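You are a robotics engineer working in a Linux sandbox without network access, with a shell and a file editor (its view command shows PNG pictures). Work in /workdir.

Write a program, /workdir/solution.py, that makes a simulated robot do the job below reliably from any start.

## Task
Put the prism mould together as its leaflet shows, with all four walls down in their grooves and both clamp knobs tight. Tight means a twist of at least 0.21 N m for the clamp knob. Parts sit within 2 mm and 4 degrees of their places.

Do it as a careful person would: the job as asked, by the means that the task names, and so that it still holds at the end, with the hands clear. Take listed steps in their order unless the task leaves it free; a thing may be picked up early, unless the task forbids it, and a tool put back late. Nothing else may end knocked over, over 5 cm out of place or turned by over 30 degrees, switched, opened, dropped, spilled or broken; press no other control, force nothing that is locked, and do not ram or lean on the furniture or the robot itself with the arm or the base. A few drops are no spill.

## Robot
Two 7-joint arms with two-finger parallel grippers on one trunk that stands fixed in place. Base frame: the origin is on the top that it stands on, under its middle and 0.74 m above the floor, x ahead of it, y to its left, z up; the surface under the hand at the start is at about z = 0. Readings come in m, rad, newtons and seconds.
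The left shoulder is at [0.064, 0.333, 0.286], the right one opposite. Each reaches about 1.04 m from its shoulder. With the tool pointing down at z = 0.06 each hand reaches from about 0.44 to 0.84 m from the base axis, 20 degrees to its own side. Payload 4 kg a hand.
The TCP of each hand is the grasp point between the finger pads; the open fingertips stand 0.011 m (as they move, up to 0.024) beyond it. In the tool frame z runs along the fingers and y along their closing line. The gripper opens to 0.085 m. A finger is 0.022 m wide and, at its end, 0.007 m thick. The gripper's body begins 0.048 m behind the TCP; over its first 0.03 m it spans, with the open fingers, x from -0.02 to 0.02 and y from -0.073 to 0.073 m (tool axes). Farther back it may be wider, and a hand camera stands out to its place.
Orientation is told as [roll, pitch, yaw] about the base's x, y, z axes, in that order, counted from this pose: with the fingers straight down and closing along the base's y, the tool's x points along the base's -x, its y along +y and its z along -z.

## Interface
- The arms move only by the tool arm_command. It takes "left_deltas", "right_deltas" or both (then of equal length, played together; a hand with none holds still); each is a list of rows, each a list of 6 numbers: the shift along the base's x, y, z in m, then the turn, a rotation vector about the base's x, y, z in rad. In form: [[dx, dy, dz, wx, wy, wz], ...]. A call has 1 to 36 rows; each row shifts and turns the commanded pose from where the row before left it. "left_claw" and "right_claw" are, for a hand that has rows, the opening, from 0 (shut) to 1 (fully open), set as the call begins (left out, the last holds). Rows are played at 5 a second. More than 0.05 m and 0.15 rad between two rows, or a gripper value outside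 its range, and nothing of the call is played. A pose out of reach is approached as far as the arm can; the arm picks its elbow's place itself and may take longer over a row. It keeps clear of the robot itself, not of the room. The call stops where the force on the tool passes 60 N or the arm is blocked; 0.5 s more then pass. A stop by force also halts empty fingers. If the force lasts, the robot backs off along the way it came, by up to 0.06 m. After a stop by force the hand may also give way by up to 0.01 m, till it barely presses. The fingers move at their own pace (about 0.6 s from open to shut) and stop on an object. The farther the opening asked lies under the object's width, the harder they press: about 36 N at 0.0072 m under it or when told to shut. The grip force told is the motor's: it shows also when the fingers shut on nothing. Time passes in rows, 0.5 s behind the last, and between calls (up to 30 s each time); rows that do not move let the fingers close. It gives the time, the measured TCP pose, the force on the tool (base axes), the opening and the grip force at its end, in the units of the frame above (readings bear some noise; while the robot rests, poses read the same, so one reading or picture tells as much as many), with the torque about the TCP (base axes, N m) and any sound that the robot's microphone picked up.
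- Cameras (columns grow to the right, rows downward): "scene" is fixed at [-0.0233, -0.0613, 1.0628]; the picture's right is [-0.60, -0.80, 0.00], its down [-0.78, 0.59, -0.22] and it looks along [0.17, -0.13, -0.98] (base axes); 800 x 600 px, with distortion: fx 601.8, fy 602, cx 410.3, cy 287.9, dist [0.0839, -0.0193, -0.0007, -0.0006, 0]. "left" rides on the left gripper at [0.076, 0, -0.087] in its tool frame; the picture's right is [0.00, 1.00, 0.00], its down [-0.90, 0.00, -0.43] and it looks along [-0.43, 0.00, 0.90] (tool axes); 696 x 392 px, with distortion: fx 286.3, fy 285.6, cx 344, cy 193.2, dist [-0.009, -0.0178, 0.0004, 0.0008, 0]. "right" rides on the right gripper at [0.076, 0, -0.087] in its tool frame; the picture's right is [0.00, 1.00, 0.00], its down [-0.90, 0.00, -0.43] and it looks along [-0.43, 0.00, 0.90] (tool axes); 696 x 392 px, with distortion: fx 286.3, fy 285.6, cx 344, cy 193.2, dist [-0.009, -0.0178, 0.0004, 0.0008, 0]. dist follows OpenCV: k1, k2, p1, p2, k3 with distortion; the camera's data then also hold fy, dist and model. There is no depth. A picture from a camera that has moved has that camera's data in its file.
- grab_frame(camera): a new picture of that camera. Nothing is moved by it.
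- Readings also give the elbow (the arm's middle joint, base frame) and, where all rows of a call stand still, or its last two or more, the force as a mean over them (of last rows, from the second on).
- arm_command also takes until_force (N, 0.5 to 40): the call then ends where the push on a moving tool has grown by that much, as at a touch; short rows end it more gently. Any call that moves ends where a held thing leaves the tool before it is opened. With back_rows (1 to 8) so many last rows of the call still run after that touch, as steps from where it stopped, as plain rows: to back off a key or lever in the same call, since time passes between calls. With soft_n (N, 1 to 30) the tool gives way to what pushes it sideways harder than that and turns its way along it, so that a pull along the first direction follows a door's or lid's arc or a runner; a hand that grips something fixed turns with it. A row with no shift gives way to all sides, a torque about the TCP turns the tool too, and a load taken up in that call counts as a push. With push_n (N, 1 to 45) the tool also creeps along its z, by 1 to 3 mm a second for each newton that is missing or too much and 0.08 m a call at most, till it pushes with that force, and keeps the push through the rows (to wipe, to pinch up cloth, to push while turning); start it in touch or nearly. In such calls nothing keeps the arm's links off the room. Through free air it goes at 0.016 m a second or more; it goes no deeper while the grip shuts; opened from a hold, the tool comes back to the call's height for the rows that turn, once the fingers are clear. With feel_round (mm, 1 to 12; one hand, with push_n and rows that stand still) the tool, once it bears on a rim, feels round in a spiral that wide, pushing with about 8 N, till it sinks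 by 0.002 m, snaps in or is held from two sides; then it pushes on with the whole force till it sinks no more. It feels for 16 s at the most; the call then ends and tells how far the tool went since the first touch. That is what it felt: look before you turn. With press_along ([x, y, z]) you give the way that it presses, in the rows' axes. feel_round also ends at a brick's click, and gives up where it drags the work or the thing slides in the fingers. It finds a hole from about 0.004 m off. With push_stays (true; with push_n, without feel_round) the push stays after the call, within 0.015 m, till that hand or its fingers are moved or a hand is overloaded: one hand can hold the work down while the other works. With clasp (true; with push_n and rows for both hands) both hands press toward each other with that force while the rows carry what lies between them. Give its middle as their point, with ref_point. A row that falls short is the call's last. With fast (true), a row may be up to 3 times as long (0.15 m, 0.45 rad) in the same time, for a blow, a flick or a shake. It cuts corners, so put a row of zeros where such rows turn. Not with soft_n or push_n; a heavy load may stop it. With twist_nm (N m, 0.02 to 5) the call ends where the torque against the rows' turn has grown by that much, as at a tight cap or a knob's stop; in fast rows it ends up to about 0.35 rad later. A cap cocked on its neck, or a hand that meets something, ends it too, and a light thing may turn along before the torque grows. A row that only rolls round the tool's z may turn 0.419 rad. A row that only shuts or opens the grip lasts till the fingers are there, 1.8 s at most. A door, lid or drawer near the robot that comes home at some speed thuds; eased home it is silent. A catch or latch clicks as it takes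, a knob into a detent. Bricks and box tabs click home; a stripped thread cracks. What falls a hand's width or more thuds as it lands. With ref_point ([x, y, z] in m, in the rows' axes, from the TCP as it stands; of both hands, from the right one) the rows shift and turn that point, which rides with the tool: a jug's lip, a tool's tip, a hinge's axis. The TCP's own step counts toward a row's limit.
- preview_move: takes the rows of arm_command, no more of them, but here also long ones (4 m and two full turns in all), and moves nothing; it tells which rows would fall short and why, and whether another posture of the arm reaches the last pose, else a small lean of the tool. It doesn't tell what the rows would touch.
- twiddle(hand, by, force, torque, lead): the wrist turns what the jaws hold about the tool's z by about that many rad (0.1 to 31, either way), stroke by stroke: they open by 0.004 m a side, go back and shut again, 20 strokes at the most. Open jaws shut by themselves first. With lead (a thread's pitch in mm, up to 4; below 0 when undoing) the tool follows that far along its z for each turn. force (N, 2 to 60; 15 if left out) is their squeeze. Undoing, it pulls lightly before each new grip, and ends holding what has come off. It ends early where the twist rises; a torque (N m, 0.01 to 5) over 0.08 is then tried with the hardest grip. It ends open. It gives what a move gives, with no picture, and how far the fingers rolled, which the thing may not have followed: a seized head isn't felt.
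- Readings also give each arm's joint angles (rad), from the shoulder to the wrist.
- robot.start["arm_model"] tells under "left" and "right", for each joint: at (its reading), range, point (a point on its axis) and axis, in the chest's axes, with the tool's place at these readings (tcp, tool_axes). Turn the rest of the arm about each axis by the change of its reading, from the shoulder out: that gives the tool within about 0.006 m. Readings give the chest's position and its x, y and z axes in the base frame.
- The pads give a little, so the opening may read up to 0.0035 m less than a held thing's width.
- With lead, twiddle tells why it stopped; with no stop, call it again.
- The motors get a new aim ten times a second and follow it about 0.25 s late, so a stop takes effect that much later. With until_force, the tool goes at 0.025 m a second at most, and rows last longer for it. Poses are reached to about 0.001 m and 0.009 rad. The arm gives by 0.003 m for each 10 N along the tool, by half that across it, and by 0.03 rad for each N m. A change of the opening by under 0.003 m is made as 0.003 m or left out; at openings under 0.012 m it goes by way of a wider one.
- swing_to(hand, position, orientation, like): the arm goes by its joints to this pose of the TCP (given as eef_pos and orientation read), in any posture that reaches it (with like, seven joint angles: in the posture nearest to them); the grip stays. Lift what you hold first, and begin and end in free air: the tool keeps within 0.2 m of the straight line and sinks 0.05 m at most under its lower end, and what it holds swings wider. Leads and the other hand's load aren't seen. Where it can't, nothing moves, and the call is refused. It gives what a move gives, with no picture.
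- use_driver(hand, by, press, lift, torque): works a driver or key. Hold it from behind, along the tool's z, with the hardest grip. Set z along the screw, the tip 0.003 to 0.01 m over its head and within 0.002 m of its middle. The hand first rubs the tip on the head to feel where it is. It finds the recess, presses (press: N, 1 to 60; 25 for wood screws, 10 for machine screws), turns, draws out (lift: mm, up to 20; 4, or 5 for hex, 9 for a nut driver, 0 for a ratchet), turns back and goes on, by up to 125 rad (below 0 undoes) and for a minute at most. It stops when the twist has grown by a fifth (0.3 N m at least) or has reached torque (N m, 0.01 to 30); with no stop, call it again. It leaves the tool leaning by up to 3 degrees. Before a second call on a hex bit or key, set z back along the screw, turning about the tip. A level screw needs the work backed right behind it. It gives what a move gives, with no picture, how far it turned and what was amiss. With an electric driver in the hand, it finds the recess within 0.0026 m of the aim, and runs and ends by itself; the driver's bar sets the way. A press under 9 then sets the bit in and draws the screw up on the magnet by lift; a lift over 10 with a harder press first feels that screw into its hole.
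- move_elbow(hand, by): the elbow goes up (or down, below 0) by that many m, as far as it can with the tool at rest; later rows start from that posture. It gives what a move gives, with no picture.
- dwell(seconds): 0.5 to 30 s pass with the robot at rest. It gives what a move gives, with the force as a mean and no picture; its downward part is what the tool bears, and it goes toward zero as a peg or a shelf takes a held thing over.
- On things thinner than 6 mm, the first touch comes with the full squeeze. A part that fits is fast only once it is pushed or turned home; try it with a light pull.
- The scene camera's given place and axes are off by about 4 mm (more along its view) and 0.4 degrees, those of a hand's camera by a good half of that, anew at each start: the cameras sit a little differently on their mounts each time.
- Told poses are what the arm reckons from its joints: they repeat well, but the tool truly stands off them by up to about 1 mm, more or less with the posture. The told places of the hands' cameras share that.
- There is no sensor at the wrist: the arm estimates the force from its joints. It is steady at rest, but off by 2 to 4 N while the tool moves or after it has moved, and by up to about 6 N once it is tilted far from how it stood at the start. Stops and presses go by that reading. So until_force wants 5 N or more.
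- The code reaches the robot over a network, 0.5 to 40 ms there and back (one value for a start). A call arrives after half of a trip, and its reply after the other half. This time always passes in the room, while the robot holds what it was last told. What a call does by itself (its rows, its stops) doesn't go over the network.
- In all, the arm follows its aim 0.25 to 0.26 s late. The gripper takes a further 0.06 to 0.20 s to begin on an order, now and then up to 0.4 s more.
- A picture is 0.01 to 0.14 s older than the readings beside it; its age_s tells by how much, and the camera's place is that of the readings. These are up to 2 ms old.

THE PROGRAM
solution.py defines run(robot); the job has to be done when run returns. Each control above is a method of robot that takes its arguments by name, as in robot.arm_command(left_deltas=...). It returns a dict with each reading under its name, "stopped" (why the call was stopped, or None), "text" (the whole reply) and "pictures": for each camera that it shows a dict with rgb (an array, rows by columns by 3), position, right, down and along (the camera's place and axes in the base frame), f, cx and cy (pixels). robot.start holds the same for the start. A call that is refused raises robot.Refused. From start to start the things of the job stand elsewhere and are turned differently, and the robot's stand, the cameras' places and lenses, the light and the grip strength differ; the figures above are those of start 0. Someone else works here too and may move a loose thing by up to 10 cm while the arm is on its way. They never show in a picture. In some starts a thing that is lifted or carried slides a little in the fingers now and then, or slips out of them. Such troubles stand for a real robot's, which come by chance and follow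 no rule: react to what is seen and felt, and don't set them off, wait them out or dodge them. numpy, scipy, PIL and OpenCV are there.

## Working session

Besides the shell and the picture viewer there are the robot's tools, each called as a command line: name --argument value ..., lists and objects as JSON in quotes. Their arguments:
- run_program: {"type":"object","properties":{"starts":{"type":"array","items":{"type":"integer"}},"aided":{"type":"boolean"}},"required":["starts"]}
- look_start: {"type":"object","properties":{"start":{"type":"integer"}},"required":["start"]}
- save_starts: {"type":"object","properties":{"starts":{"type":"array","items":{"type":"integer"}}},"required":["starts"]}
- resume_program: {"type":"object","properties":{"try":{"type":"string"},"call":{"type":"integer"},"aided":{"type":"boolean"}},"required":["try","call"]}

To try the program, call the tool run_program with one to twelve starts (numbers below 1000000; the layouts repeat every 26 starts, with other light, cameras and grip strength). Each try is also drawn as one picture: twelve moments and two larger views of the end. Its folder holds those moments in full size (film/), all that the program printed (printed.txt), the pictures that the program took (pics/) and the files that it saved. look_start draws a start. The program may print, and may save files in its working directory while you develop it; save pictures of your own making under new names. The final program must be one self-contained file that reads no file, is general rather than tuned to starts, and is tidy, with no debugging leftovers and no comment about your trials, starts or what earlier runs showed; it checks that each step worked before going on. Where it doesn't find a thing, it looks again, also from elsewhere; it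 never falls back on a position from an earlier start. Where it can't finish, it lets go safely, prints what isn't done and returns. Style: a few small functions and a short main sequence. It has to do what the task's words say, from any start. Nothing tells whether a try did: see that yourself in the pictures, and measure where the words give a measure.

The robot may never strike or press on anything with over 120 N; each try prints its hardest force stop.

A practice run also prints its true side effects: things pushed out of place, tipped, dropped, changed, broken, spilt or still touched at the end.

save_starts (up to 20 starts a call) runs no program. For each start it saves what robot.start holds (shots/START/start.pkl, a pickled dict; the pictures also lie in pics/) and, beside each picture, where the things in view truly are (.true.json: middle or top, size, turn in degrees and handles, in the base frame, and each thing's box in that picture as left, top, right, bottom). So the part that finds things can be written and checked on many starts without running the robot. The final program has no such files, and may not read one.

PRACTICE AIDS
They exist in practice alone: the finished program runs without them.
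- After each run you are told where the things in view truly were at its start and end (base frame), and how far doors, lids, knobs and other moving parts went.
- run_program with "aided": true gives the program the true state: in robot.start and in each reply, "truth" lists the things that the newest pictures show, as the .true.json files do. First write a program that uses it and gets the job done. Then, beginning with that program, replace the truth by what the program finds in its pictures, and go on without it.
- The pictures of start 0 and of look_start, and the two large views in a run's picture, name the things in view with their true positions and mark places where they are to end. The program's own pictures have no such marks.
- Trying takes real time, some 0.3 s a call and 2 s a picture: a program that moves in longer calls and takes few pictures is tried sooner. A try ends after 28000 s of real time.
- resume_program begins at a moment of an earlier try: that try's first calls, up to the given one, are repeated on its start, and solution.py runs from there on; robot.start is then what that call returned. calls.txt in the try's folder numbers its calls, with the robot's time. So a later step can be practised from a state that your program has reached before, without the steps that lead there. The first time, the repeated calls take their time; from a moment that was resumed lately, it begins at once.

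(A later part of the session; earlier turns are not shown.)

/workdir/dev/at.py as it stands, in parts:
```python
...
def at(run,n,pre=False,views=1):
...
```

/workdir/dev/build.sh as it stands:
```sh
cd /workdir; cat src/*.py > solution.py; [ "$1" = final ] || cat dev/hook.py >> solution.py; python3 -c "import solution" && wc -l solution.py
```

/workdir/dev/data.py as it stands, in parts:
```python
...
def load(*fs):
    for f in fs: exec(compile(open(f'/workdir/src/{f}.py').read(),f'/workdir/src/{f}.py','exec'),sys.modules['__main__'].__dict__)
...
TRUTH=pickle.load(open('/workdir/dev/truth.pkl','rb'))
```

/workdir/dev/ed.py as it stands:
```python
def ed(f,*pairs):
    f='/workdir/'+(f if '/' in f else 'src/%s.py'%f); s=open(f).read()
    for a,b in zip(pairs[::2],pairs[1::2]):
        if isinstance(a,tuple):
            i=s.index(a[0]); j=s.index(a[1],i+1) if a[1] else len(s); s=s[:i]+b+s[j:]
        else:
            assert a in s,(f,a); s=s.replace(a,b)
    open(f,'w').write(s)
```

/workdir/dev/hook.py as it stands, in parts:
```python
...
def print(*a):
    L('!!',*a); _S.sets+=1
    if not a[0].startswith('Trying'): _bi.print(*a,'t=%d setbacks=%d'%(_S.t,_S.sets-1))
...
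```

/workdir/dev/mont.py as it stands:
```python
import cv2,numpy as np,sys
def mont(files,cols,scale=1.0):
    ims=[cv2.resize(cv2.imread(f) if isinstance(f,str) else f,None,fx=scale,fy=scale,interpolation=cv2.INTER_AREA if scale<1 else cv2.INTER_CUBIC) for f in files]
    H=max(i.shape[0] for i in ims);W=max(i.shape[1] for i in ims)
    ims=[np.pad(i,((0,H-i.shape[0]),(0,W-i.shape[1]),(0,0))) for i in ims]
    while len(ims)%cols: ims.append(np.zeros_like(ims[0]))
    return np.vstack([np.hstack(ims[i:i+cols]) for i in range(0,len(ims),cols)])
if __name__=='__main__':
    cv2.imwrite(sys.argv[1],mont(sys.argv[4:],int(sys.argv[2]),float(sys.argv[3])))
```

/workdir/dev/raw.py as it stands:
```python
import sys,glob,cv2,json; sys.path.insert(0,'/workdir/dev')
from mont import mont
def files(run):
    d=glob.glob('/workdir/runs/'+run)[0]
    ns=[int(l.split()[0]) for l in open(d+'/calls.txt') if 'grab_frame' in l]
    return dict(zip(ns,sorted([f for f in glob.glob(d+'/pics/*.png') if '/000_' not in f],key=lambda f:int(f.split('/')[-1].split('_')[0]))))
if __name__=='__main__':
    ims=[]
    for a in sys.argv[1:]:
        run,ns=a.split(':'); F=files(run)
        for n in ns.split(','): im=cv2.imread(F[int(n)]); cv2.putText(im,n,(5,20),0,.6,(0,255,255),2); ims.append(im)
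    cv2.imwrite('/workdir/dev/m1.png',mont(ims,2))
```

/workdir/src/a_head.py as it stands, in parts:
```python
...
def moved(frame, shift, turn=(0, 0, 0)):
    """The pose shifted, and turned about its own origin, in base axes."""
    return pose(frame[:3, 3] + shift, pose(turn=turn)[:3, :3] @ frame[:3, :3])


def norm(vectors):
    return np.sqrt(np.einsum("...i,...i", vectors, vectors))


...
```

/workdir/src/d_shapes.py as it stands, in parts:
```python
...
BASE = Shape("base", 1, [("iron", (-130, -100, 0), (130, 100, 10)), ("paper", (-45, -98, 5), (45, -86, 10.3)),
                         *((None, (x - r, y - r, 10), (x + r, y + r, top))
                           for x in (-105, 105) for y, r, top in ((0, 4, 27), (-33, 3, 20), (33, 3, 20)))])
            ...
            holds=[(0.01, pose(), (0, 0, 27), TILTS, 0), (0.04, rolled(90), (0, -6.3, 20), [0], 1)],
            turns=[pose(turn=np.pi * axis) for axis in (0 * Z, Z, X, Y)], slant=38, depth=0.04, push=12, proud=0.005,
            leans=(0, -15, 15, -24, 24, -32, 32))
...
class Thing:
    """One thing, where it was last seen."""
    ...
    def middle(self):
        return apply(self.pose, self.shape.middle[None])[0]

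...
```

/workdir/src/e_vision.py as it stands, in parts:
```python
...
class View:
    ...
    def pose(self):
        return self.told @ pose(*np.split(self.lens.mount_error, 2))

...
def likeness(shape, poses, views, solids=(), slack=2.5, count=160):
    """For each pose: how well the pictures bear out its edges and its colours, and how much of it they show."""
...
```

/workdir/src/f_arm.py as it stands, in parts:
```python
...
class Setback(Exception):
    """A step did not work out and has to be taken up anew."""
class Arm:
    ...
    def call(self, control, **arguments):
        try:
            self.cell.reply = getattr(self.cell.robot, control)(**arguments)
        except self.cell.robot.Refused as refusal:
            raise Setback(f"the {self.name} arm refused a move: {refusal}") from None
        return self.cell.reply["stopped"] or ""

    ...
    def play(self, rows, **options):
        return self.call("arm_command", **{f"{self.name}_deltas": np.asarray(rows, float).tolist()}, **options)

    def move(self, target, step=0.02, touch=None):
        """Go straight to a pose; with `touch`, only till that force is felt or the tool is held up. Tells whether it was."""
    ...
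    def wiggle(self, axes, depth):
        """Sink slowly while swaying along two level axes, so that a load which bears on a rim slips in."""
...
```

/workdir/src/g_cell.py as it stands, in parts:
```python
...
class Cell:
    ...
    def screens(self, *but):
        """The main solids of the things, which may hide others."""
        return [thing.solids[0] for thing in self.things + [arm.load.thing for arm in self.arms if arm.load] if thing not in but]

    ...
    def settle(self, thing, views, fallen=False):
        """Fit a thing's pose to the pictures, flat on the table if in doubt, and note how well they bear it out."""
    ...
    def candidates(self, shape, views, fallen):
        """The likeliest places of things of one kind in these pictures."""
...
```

resume_program --try "028_start224" --call 160 --aided true

```text
start 224: the program ran to its end; ended at 751 s after 134 calls; force stops 0; side effects: pm wall0 is still touched; picture: runs/030_start224/film.png
truly, at the start (base frame, m): grooved end plate middle [0.229, 0.008, 0.02], turned -149.0 degrees; grooved end plate middle [0.177, -0.064, 0.02], turned -129.0 degrees; mould wall middle [0.443, 0.339, 0.02], turned -30.0 degrees; mould wall middle [0.213, 0.409, 0.02], turned 61.0 degrees; mould wall middle [0.443, 0.472, 0.02], turned -76.0 degrees; mould wall middle [0.609, 0.308, 0.02], turned -73.0 degrees; clamp knob middle [0.044, -0.145, 0.012], turned 77.0 degrees; clamp knob middle [0.113, 0.135, 0.012], turned 166.0 degrees; prism mould leaflet middle [0.576, -0.041, 0.133], turned -141.0 degrees; prism mould base middle [0.343, 0.194, 0.014], turned -135.0 degrees; knob peg block middle [0.136, -0.173, 0.013], turned -138.0 degrees
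truly, at the end (base frame, m): grooved end plate middle [0.413, 0.265, 0.03], turned 46.0 degrees; grooved end plate middle [0.272, 0.124, 0.03], turned -136.0 degrees; mould wall middle [0.396, 0.143, 0.06], turned -135.0 degrees; mould wall middle [0.213, 0.409, 0.02], turned 61.0 degrees; mould wall middle [0.443, 0.472, 0.02], turned -76.0 degrees; mould wall middle [0.609, 0.308, 0.02], turned -73.0 degrees; clamp knob middle [0.044, -0.145, 0.012], turned 77.0 degrees; clamp knob middle [0.113, 0.135, 0.012], turned 166.0 degrees; prism mould base middle [0.343, 0.195, 0.014], turned -135.0 degrees; prism mould leaflet middle [0.576, -0.041, 0.133], turned -141.0 degrees; knob peg block middle [0.136, -0.173, 0.013], turned -138.0 degrees
0 | 0 | 0 | new at [ -0.9  -0.5 -31.2] F [ 1. -1. -4.] range 1.3 1.7 | old at [ -1.2  -1.1 -30.8] F [-4. -0. -4.] range -1.6 -1.1
1 | 0 | -0.3 | new at [  1.   -0.6 -33.2] F [ 1.  1. -4.] range -1.6 1.6 | old at [ -1.   -1.1 -32.3] F [-4.  0. -3.] range -1.1 -0.8
-1 | 0 | -0.3 | new at [ -1.   -0.4 -34.2] F [ 1. -1. -4.] range -1.3 -0.8 | old at [  0.4  -0.2 -35.3] F [ 1. -1. -5.] range -1.2 1.8
1 | 0.5 | 0.9 | new at [  1.8   0.1 -35.7] F [ 0. -3. -4.] range -0.9 2.0 | old at [  1.7   0.  -35.8] F [-0. -3. -4.] range -0.8 1.8
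-1 | -0.5 | 0.9 | new at [ -0.1  -0.6 -36.6] F [ 1.  0. -6.] range -0.8 1.8 | old at [  0.2  -0.9 -37.4] F [ 0.  0. -4.] range 1.7 2.1
0 | 1 | 0.3 | new at [  1.2   0.5 -38.3] F [-0. -1. -5.] range -1.0 1.7 | old at [  1.    0.4 -38.6] F [ 1. -3. -4.] range -1.1 2.1
0 | -1 | 0.3 | new at [  1.6   0.4 -40.1] F [ 1. -1. -5.] range -0.8 1.9 | old at [  1.4   0.4 -40.6] F [ 0. -0. -5.] range -1.1 1.8
[('groo', [413, 265, 30], 46.0, 0), ('groo', [272, 124, 30], -136.0, 0), ('moul', [396, 143, 60], -135.0, 0), ('moul', [213, 409, 20], 61.0, 0), ('moul', [443, 472, 20], -76.0, 0), ('moul', [609, 308, 20], -73.0, 0), ('clam', [44, -145, 12], 77.0, 82), ('clam', [113, 135, 12], 166.0, 81), ('pris', [343, 195, 14], -135.0, 0), ('pris', [576, -41, 133], -141.0, 0), ('knob', [136, -173, 13], -138.0, 0)]
```

```bash
cd /workdir; cat > solution.py <<'EOF'
import numpy as np
def run(robot):
    def go(v,n): return np.array(robot.arm_command(left_deltas=[[*v,0,0,0]]*n)['left_eef_pos'])*1000
    def probe(): go([.01,.01,.01],1); return go([-.01,-.01,-.01],1)
    go([0,0,.02],2); print(probe())
    for v in (4e-5,1.4e-4,7e-5):
        for _ in range(2): go([v,-v,v],36); go([-36*v,36*v,-36*v],1)
        print(v,probe())
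EOF
```

```text
(no output)
```

resume_program --try "028_start224" --call 160

```text
start 224: the program ran to its end; ended at 385 s after 21 calls; force stops 0; side effects: pm wall0 is still touched; picture: runs/031_start224/film.png
truly, at the start (base frame, m): grooved end plate middle [0.229, 0.008, 0.02], turned -149.0 degrees; grooved end plate middle [0.177, -0.064, 0.02], turned -129.0 degrees; mould wall middle [0.443, 0.339, 0.02], turned -30.0 degrees; mould wall middle [0.213, 0.409, 0.02], turned 61.0 degrees; mould wall middle [0.443, 0.472, 0.02], turned -76.0 degrees; mould wall middle [0.609, 0.308, 0.02], turned -73.0 degrees; clamp knob middle [0.044, -0.145, 0.012], turned 77.0 degrees; clamp knob middle [0.113, 0.135, 0.012], turned 166.0 degrees; prism mould leaflet middle [0.576, -0.041, 0.133], turned -141.0 degrees; prism mould base middle [0.343, 0.194, 0.014], turned -135.0 degrees; knob peg block middle [0.136, -0.173, 0.013], turned -138.0 degrees
truly, at the end (base frame, m): grooved end plate middle [0.414, 0.265, 0.03], turned 45.0 degrees; grooved end plate middle [0.272, 0.124, 0.03], turned -135.0 degrees; mould wall middle [0.393, 0.145, 0.108], turned -135.0 degrees; mould wall middle [0.213, 0.409, 0.02], turned 61.0 degrees; mould wall middle [0.443, 0.472, 0.02], turned -76.0 degrees; mould wall middle [0.609, 0.308, 0.02], turned -73.0 degrees; clamp knob middle [0.044, -0.145, 0.012], turned 77.0 degrees; clamp knob middle [0.113, 0.135, 0.012], turned 166.0 degrees; prism mould base middle [0.343, 0.194, 0.014], turned -135.0 degrees; prism mould leaflet middle [0.576, -0.041, 0.133], turned -141.0 degrees; knob peg block middle [0.136, -0.173, 0.013], turned -138.0 degrees
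[392.7 138.  131.6]
4e-05 [388.9 140.8 128.7]
0.00014 [386.8 143.3 126.1]
7e-05 [389.3 141.4 128.4]
```

```bash
cd /workdir/dev; export OMP_NUM_THREADS=1; cat > e.py <<'EOF'
from ed import ed
ed('f_arm',
'''        return self.call("arm_command", **{f"{self.name}_deltas": np.asarray(rows, float).tolist()}, **options)
''','''        """Play rows. The robot takes them to four decimals, so each carries the remainder of those before it."""
        rows = np.diff(np.cumsum(rows, 0).round(4), axis=0, prepend=0)
        return self.call("arm_command", **{f"{self.name}_deltas": rows.tolist()}, **options)
''',
('    def wiggle','    def feel_round'),'''    def wiggle(self, lengthwise, crosswise, depth):
        """Sink slowly while swaying by these level shifts, so that a load which bears on a rim slips in; then let the sway die down."""
        shares = np.linspace(0, 1, 109)[:, None]
        sway = np.clip(np.sin(2 * np.pi * shares * [5, 13.5]) * [2, 1], -1, 1) * np.interp(shares, [0, 0.07, 0.45, 0.6, 1], [0, 0.6, 1, 1, 0.4])
        path = (sway @ [lengthwise, crosswise] - depth * shares ** 0.7 * Z).round(4)
        for shifts in np.split(np.diff(path, axis=0), 3):
            if self.play(np.c_[shifts, 0 * shifts]):
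                self.aim = self.tool
                raise Setback(f"the {self.name} arm was stopped")
        self.aim = moved(self.aim, path[-1])

''')
ed('d_shapes','self.score, self.attempts, self.fitted, self.turned = 0.0, 0, False, 0.0','self.score, self.attempts, self.jams, self.fitted, self.turned = 0.0, 0, 0, False, 0.0')
ed('i_work',
'arm.wiggle(seat[:3, :3] * [min(0.85 + 0.15 * load.thing.attempts, 1.75), 1, 1], 0.008)','arm.wiggle(0.0017 * (1 + min(load.thing.jams, 2)) * seat[:3, 0], 0.003 * seat[:3, 1], 0.01)',
'''        load.use = "move"
        raise Setback(f"the {part.name} did not go in")''','''        load.use, load.thing.jams = "move", load.thing.jams + 1
        raise Setback(f"the {part.name} did not go in")''',
'arm.move(moved(home, 0.0035 * seat[:3, :3] @ way), 0.0007, 10)','arm.move(moved(home, 0.0055 * seat[:3, :3] @ way), 0.001, 16)')
EOF
python3 e.py; sh build.sh; ./lg 028_start199 505 526 | cut -c1-170; ./lg 028_start192 0 75 xx | head -12 | cut -c1-120; python3 at.py 028_start199:513,520
```

```text
1678 solution.py
512 977 inspect [0.49 -0.09 -0.12 0.56 0.56 -0.62] 0.01 wall at [320.2 -131.6 223.5] yaw 33.6 tilt 27.8 | err [1.2 -0.6 0.5] yaw 33.0 tilt 28
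516 983 inspect [0.3 0.09 -0.01 0.45 -0.14 0.92] 0.01 wall at [579.5 68.8 153.4] yaw 0.2 tilt 0.2 | err [0.5 -0.2 5.4] yaw 0.0 tilt 1
520 988 inspect [-0.01 -0.22 0.01 0.27 0.12 3.07] 0.01 wall at [579.5 68.9 77.6] yaw 0.0 tilt 0.2 | err [1.5 -0.1 5.6] yaw 0.0 tilt 1
520 988 base 0.46 base at [580.3 -5.5 5.2] yaw 180.0 tilt 0.0 | err [0.3 -0.5 -8.8] yaw 180.0 tilt 0
524 1009 touch [-0.09 -0.35 17.73 0.28 0.82 1.18] [-1. -1.2 1.1]
524 1009 !! Trying again: the wall did not go in.
 40 62 detect ['leaflet', 'base'] 10 cpu 4.6
 40 62 found leaflet 0.65 [611.93 25.37 133.41] [0. 0.88 0.47]
 40 62 !! Trying again: the base or the leaflet was not found.
```

View /workdir/dev/m1.png

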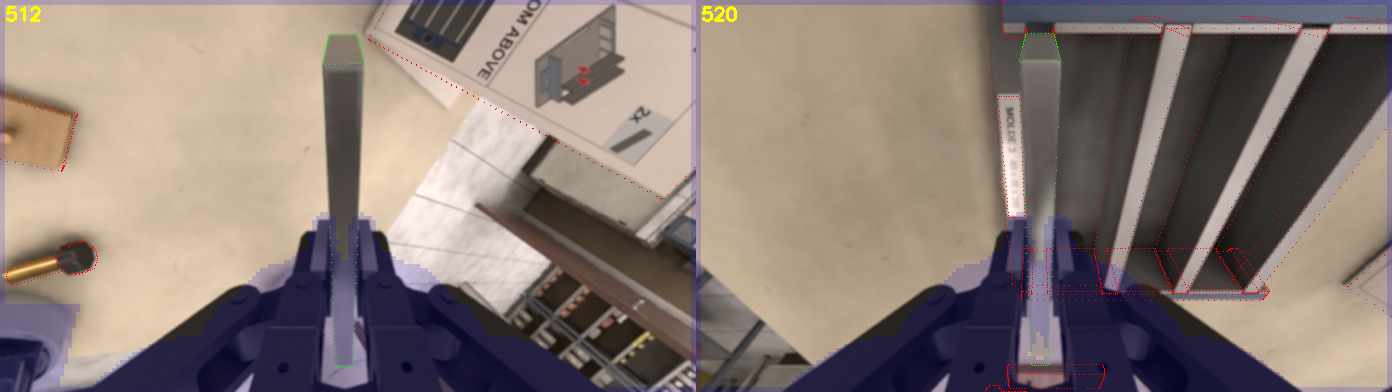

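```bash
cd /workdir/dev; export OMP_NUM_THREADS=1; sed -i 's/depth=0.04, push=12, proud=0.005/depth=0.04, push=12, proud=0.008/' ../src/d_shapes.py; sh build.sh; for k in base leaflet; do echo -n "$k: "; grep -h "found $k" ../runs/02[2-8]_*/log.txt | awk '{print $5}' | sort | head -14 | tr '\n' ' '; echo; done; grep -l "was not found" ../runs/02[0-8]_*/log.txt; cat > t49.py <<'EOF'
from at import *
c=at('028_start192',40,views=16); T=[T for k,T in TRUTH[192%26] if k=='base'][0]
print([(t.middle.round(2).tolist(),round(float(t.score),2)) for t in c.candidates(BASE,c.views,False)])
th=c.settle(Thing(BASE,T),c.views); print(th.middle,th.score)
for v in c.views:
    e=np.ravel(likeness(BASE,th.pose[None],[v],c.screens()))
    if e[2]>.02: print(v.n,e)
EOF
python3 t49.py; grep "found base" ../runs/028_start192/log.txt
```

```text
1678 solution.py
base: 0.46 0.54 0.57 0.64 0.64 0.68 0.69 0.70 0.71 0.71 0.72 0.72 0.72 0.73 
leaflet: 0.47 0.49 0.49 0.51 0.51 0.52 0.53 0.53 0.53 0.54 0.54 0.54 0.55 0.55 
../runs/028_start192/log.txt
[([0.31, -0.02, 0.01], 0.84), ([0.32, -0.02, 0.01], 0.47), ([0.63, 0.6, 0.01], 0.1)]
[ 0.31 -0.02  0.01] 0.8388468014425166
11 [0.8  0.93 0.75]
15 [0.76 0.94 0.66]
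34 [0.38 0.82 0.18]
 81   136   found base 0.81 [307.8  -20.15   5.15] [-0. -0.  1.]
```

```bash
cd /workdir/dev; export OMP_NUM_THREADS=1; cat > t50.py <<'EOF'
from at import *
import os
o=[]
for d in sorted(glob.glob('/workdir/runs/0[23]*')):
    run=os.path.basename(d)
    if run[:3] not in sys.argv[1:]: continue
    ns=[int(l.split()[0]) for l in open(d+'/log.txt') if 'found leaflet' in l]; ref=at(run,ns[-1],views=0).of(LEAFLET)[0].middle
    c=at(run,ns[0],views=16); c.things=[]; cs=list(c.candidates(LEAFLET,c.views,False))
    o.append('%.2f/%.2f'%(max([t.score for t in cs if norm(t.middle-ref)<.03]+[0]),max([t.score for t in cs if norm(t.middle-ref)>=.03]+[0])))
print(*o)
EOF
(python3 t50.py 025 026 > /tmp/a.txt 2>&1 &); python3 t50.py 027 028; sleep 10; cat /tmp/a.txt
```

```text
0.52/0.27 0.69/0.31 0.58/0.33 0.58/0.43 0.66/0.56 0.67/0.39 0.52/0.33 0.67/0.46 0.61/0.28 0.62/0.35 0.59/0.30 0.46/0.37 0.53/0.56 0.60/0.27 0.66/0.28 0.55/0.39 0.63/0.46 0.52/0.30 0.58/0.31 0.66/0.35 0.58/0.43 0.67/0.26 0.52/0.39 0.62/0.39
0.56/0.38 0.60/0.49 0.59/0.38 0.65/0.32 0.00/0.34 0.52/0.29 0.59/0.36 0.46/0.30 0.00/0.31 0.51/0.38 0.70/0.45 0.50/0.43 0.46/0.30 0.55/0.34 0.63/0.30 0.63/0.43 0.58/0.31 0.74/0.48 0.45/0.38 0.63/0.34 0.65/0.40 0.54/0.38 0.60/0.35 0.64/0.36
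```

```bash
cd /workdir && cat dev/build.sh && cat dev/hook.py && wc -l src/*.py
```

```text
cd /workdir; cat src/*.py > solution.py; [ "$1" = final ] || cat dev/hook.py >> solution.py; python3 -c "import solution" && wc -l solution.py


# ======== dev hook
import pickle as _pk, time as _tm, traceback as _tb, builtins as _bi
np.set_printoptions(precision=2,suppress=True,linewidth=200)
class _S: log=None; t=0; truth=None; n=0; cell=None; sets=0
def L(*a): _bi.print('%3d %5.0f'%(_S.n,_S.t),*a,file=_S.log,flush=True)
def print(*a):
    L('!!',*a); _S.sets+=1
    if not a[0].startswith('Trying'): _bi.print(*a,'t=%d setbacks=%d'%(_S.t,_S.sets-1))
class _Rec:
    def __init__(s,robot):
        s.r,s.start,s.Refused=robot,robot.start,robot.Refused; s.f=open('rec.pkl' if type(robot).__name__!='Fake' else '/dev/null','wb'); _pk.dump(dict(robot.start,pictures={c:dict(p,rgb=None) for c,p in robot.start['pictures'].items()}),s.f)
    def __getattr__(s,name):
        def call(**k):
            try: r=getattr(s.r,name)(**k)
            except s.Refused as e: _pk.dump((name,k,str(e)),s.f); raise
            _S.n+=1; _S.t=r.get('time',_S.t)
            if name=='grab_frame': _S.truth=r.get('truth')
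            _pk.dump((name,k,dict(r,pictures={c:dict(p,rgb=None) for c,p in r['pictures'].items()} if name=='grab_frame' else {})),s.f); s.f.flush()
            if name=='twiddle': L('  twiddle',r.get('fingers rolled'),r['stopped'],np.array(r[k['hand']+'_eef_pos'])*1000,r[k['hand']+'_orientation'])
            elif r.get('stopped') and 'as much as' not in r['stopped'] or 'reach' in r['text'] or 'heard' in r['text']: L('  ',name,[l[:200] for l in r['text'].split('\n') if not l.startswith(('left_','right_','chest','time'))])
            return r
        return call
_N={'end plate':'grooved end plate','wall':'mould wall','clamp knob':'clamp knob','base':'prism mould base','leaflet':'prism mould leaflet','peg block':'knob peg block','mortar prism':'mortar prism'}
def _err(th,T=None):
    T=th.pose if T is None else T; m=apply(T,th.shape.middle[None])[0]; c=[t for t in _S.truth or [] if t['name']==_N[th.shape.name]]
    own='%s at %s yaw %.1f tilt %.1f'%(th.shape.name,(m*1000).round(1),np.degrees(np.arctan2(T[1,0],T[0,0])),np.degrees(np.arccos(min(1,abs(T[2,2])))))
    if not c: return own
    t=min(c,key=lambda t:norm(m-t['centre'])); return own+' | err %s yaw %s tilt %s'%(((m-t['centre'])*1000).round(1),t.get('yaw'),t.get('tilt'))
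def _wrap(owner,name,after=None,before=None):
    f=owner[name] if isinstance(owner,dict) else getattr(owner,name)
    def g(*a,**k):
        b=before(*a,**k) if before else None
        r=f(*a,**k)
        if after: after(r,b,*a,**k)
        return r
    owner.__setitem__(name,g) if isinstance(owner,dict) else setattr(owner,name,g)
_G=globals()
_wrap(Cell,'__init__',lambda r,b,c,*a:setattr(_S,'cell',c))
_wrap(Cell,'detect',lambda r,b,c,*a:[L(' detect',[s.name for s in a[0]][:2],len(c.views),'cpu %.1f'%(_tm.process_time()-b[1]))]+[L('  found %s %.2f'%(t.shape.name,t.score),t.middle*1000,t.pose[2,:3]) for t in c.things if t not in b[0]],lambda c,*a:(list(c.things),_tm.process_time()))
_wrap(Cell,'calibrate',lambda r,b,c,a:L('calibrated',a.name,a.lens.mount_error*1000,_err(c.of(BASE)[0])))
_wrap(Cell,'confirm',lambda r,b,c,t,a:L('  confirm %.2f'%t.score,_err(t)))
_wrap(Cell,'locate_base',lambda r,b,c,a,v:L('  base %.2f'%merit(BASE,r[None],v,c.screens(c.base))[0],_err(c.base,r)))
_wrap(Arm,'feel_round',lambda r,b,a:L('  feel',difference(b,a.tool)*1000),lambda a:a.tool)
_wrap(_G,'take',lambda r,b,a,*x:L('  width',a.read('width'),a.read('grip_force')),lambda a,t,n,q:L('take',a.name,t.shape.name,t.middle*1000,'grasp',n,'tilt %.0f'%np.degrees(np.arccos(min(1,-a.chain.forward(q)[2][0,2,2]))),q))
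_wrap(_G,'inspect',lambda r,b,a:L('  inspect',difference(inverse(b),inverse(a.load.grasp))*1000,a.read('width'),_err(a.load.thing)),lambda a:a.load.grasp)
_wrap(_G,'insert',lambda r,b,a,s:L('  inserted',difference(r@a.load.grasp,a.tool)*1000,a.read('contact_force')))
_wrap(_G,'let_go',None,lambda a,p,*x:L('  let go',p[:3,3]*1000,difference(p@a.load.grasp,a.tool)*1000))
_wrap(Arm,'move',lambda r,b,a,t,*x,**k:r and L('  touch',difference(t,a.tool)*1000,a.read('contact_force')))
def _dump():
    c=_S.cell
    if c is None or not hasattr(c,'floor'): return
    T=lambda t:(t.shape.name,{k:v for k,v in t.__dict__.items() if k!='shape'})
    if not hasattr(_S,'sf'): _S.sf=open(getattr(_S,'dir','.')+'/state.pkl','wb')
    _pk.dump(dict(n=_S.n,things=[T(t) for t in c.things],views=[getattr(v,'n',0) for v in c.views],last_seen=c.last_seen,maps=np.float16([c.seen,c.bare,c.floor]) if getattr(_S,'snapped',1) else None,
      arms=[dict(aim=a.aim,opening=a.opening,mount=a.lens.mount_error,tc=a.lens.table_colours,load=a.load and (T(a.load.thing),{k:v for k,v in a.load.__dict__.items() if k!='thing'})) for a in c.arms]),_S.sf); _S.sf.flush(); _S.snapped=0
_wrap(Cell,'snap',lambda r,*a,**k:(setattr(r,'n',_S.n),setattr(_S,'snapped',1)))
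_ga=_Rec.__getattr__
_Rec.__getattr__=lambda s,n:(_dump(),_ga(s,n))[1]
_run=run
def run(robot):
    _S.log=_S.log or open('log.txt','w')
    try: _run(_Rec(robot))
    except Exception: L(_tb.format_exc()); _bi.print(_tb.format_exc()[-300:])
    L('cpu',_tm.process_time())
   57 src/a_head.py
   71 src/b_kin.py
  125 src/c_space.py
  186 src/d_shapes.py
  278 src/e_vision.py
  189 src/f_arm.py
  274 src/g_cell.py
  117 src/h_plan.py
  315 src/i_work.py
 1612 total
```

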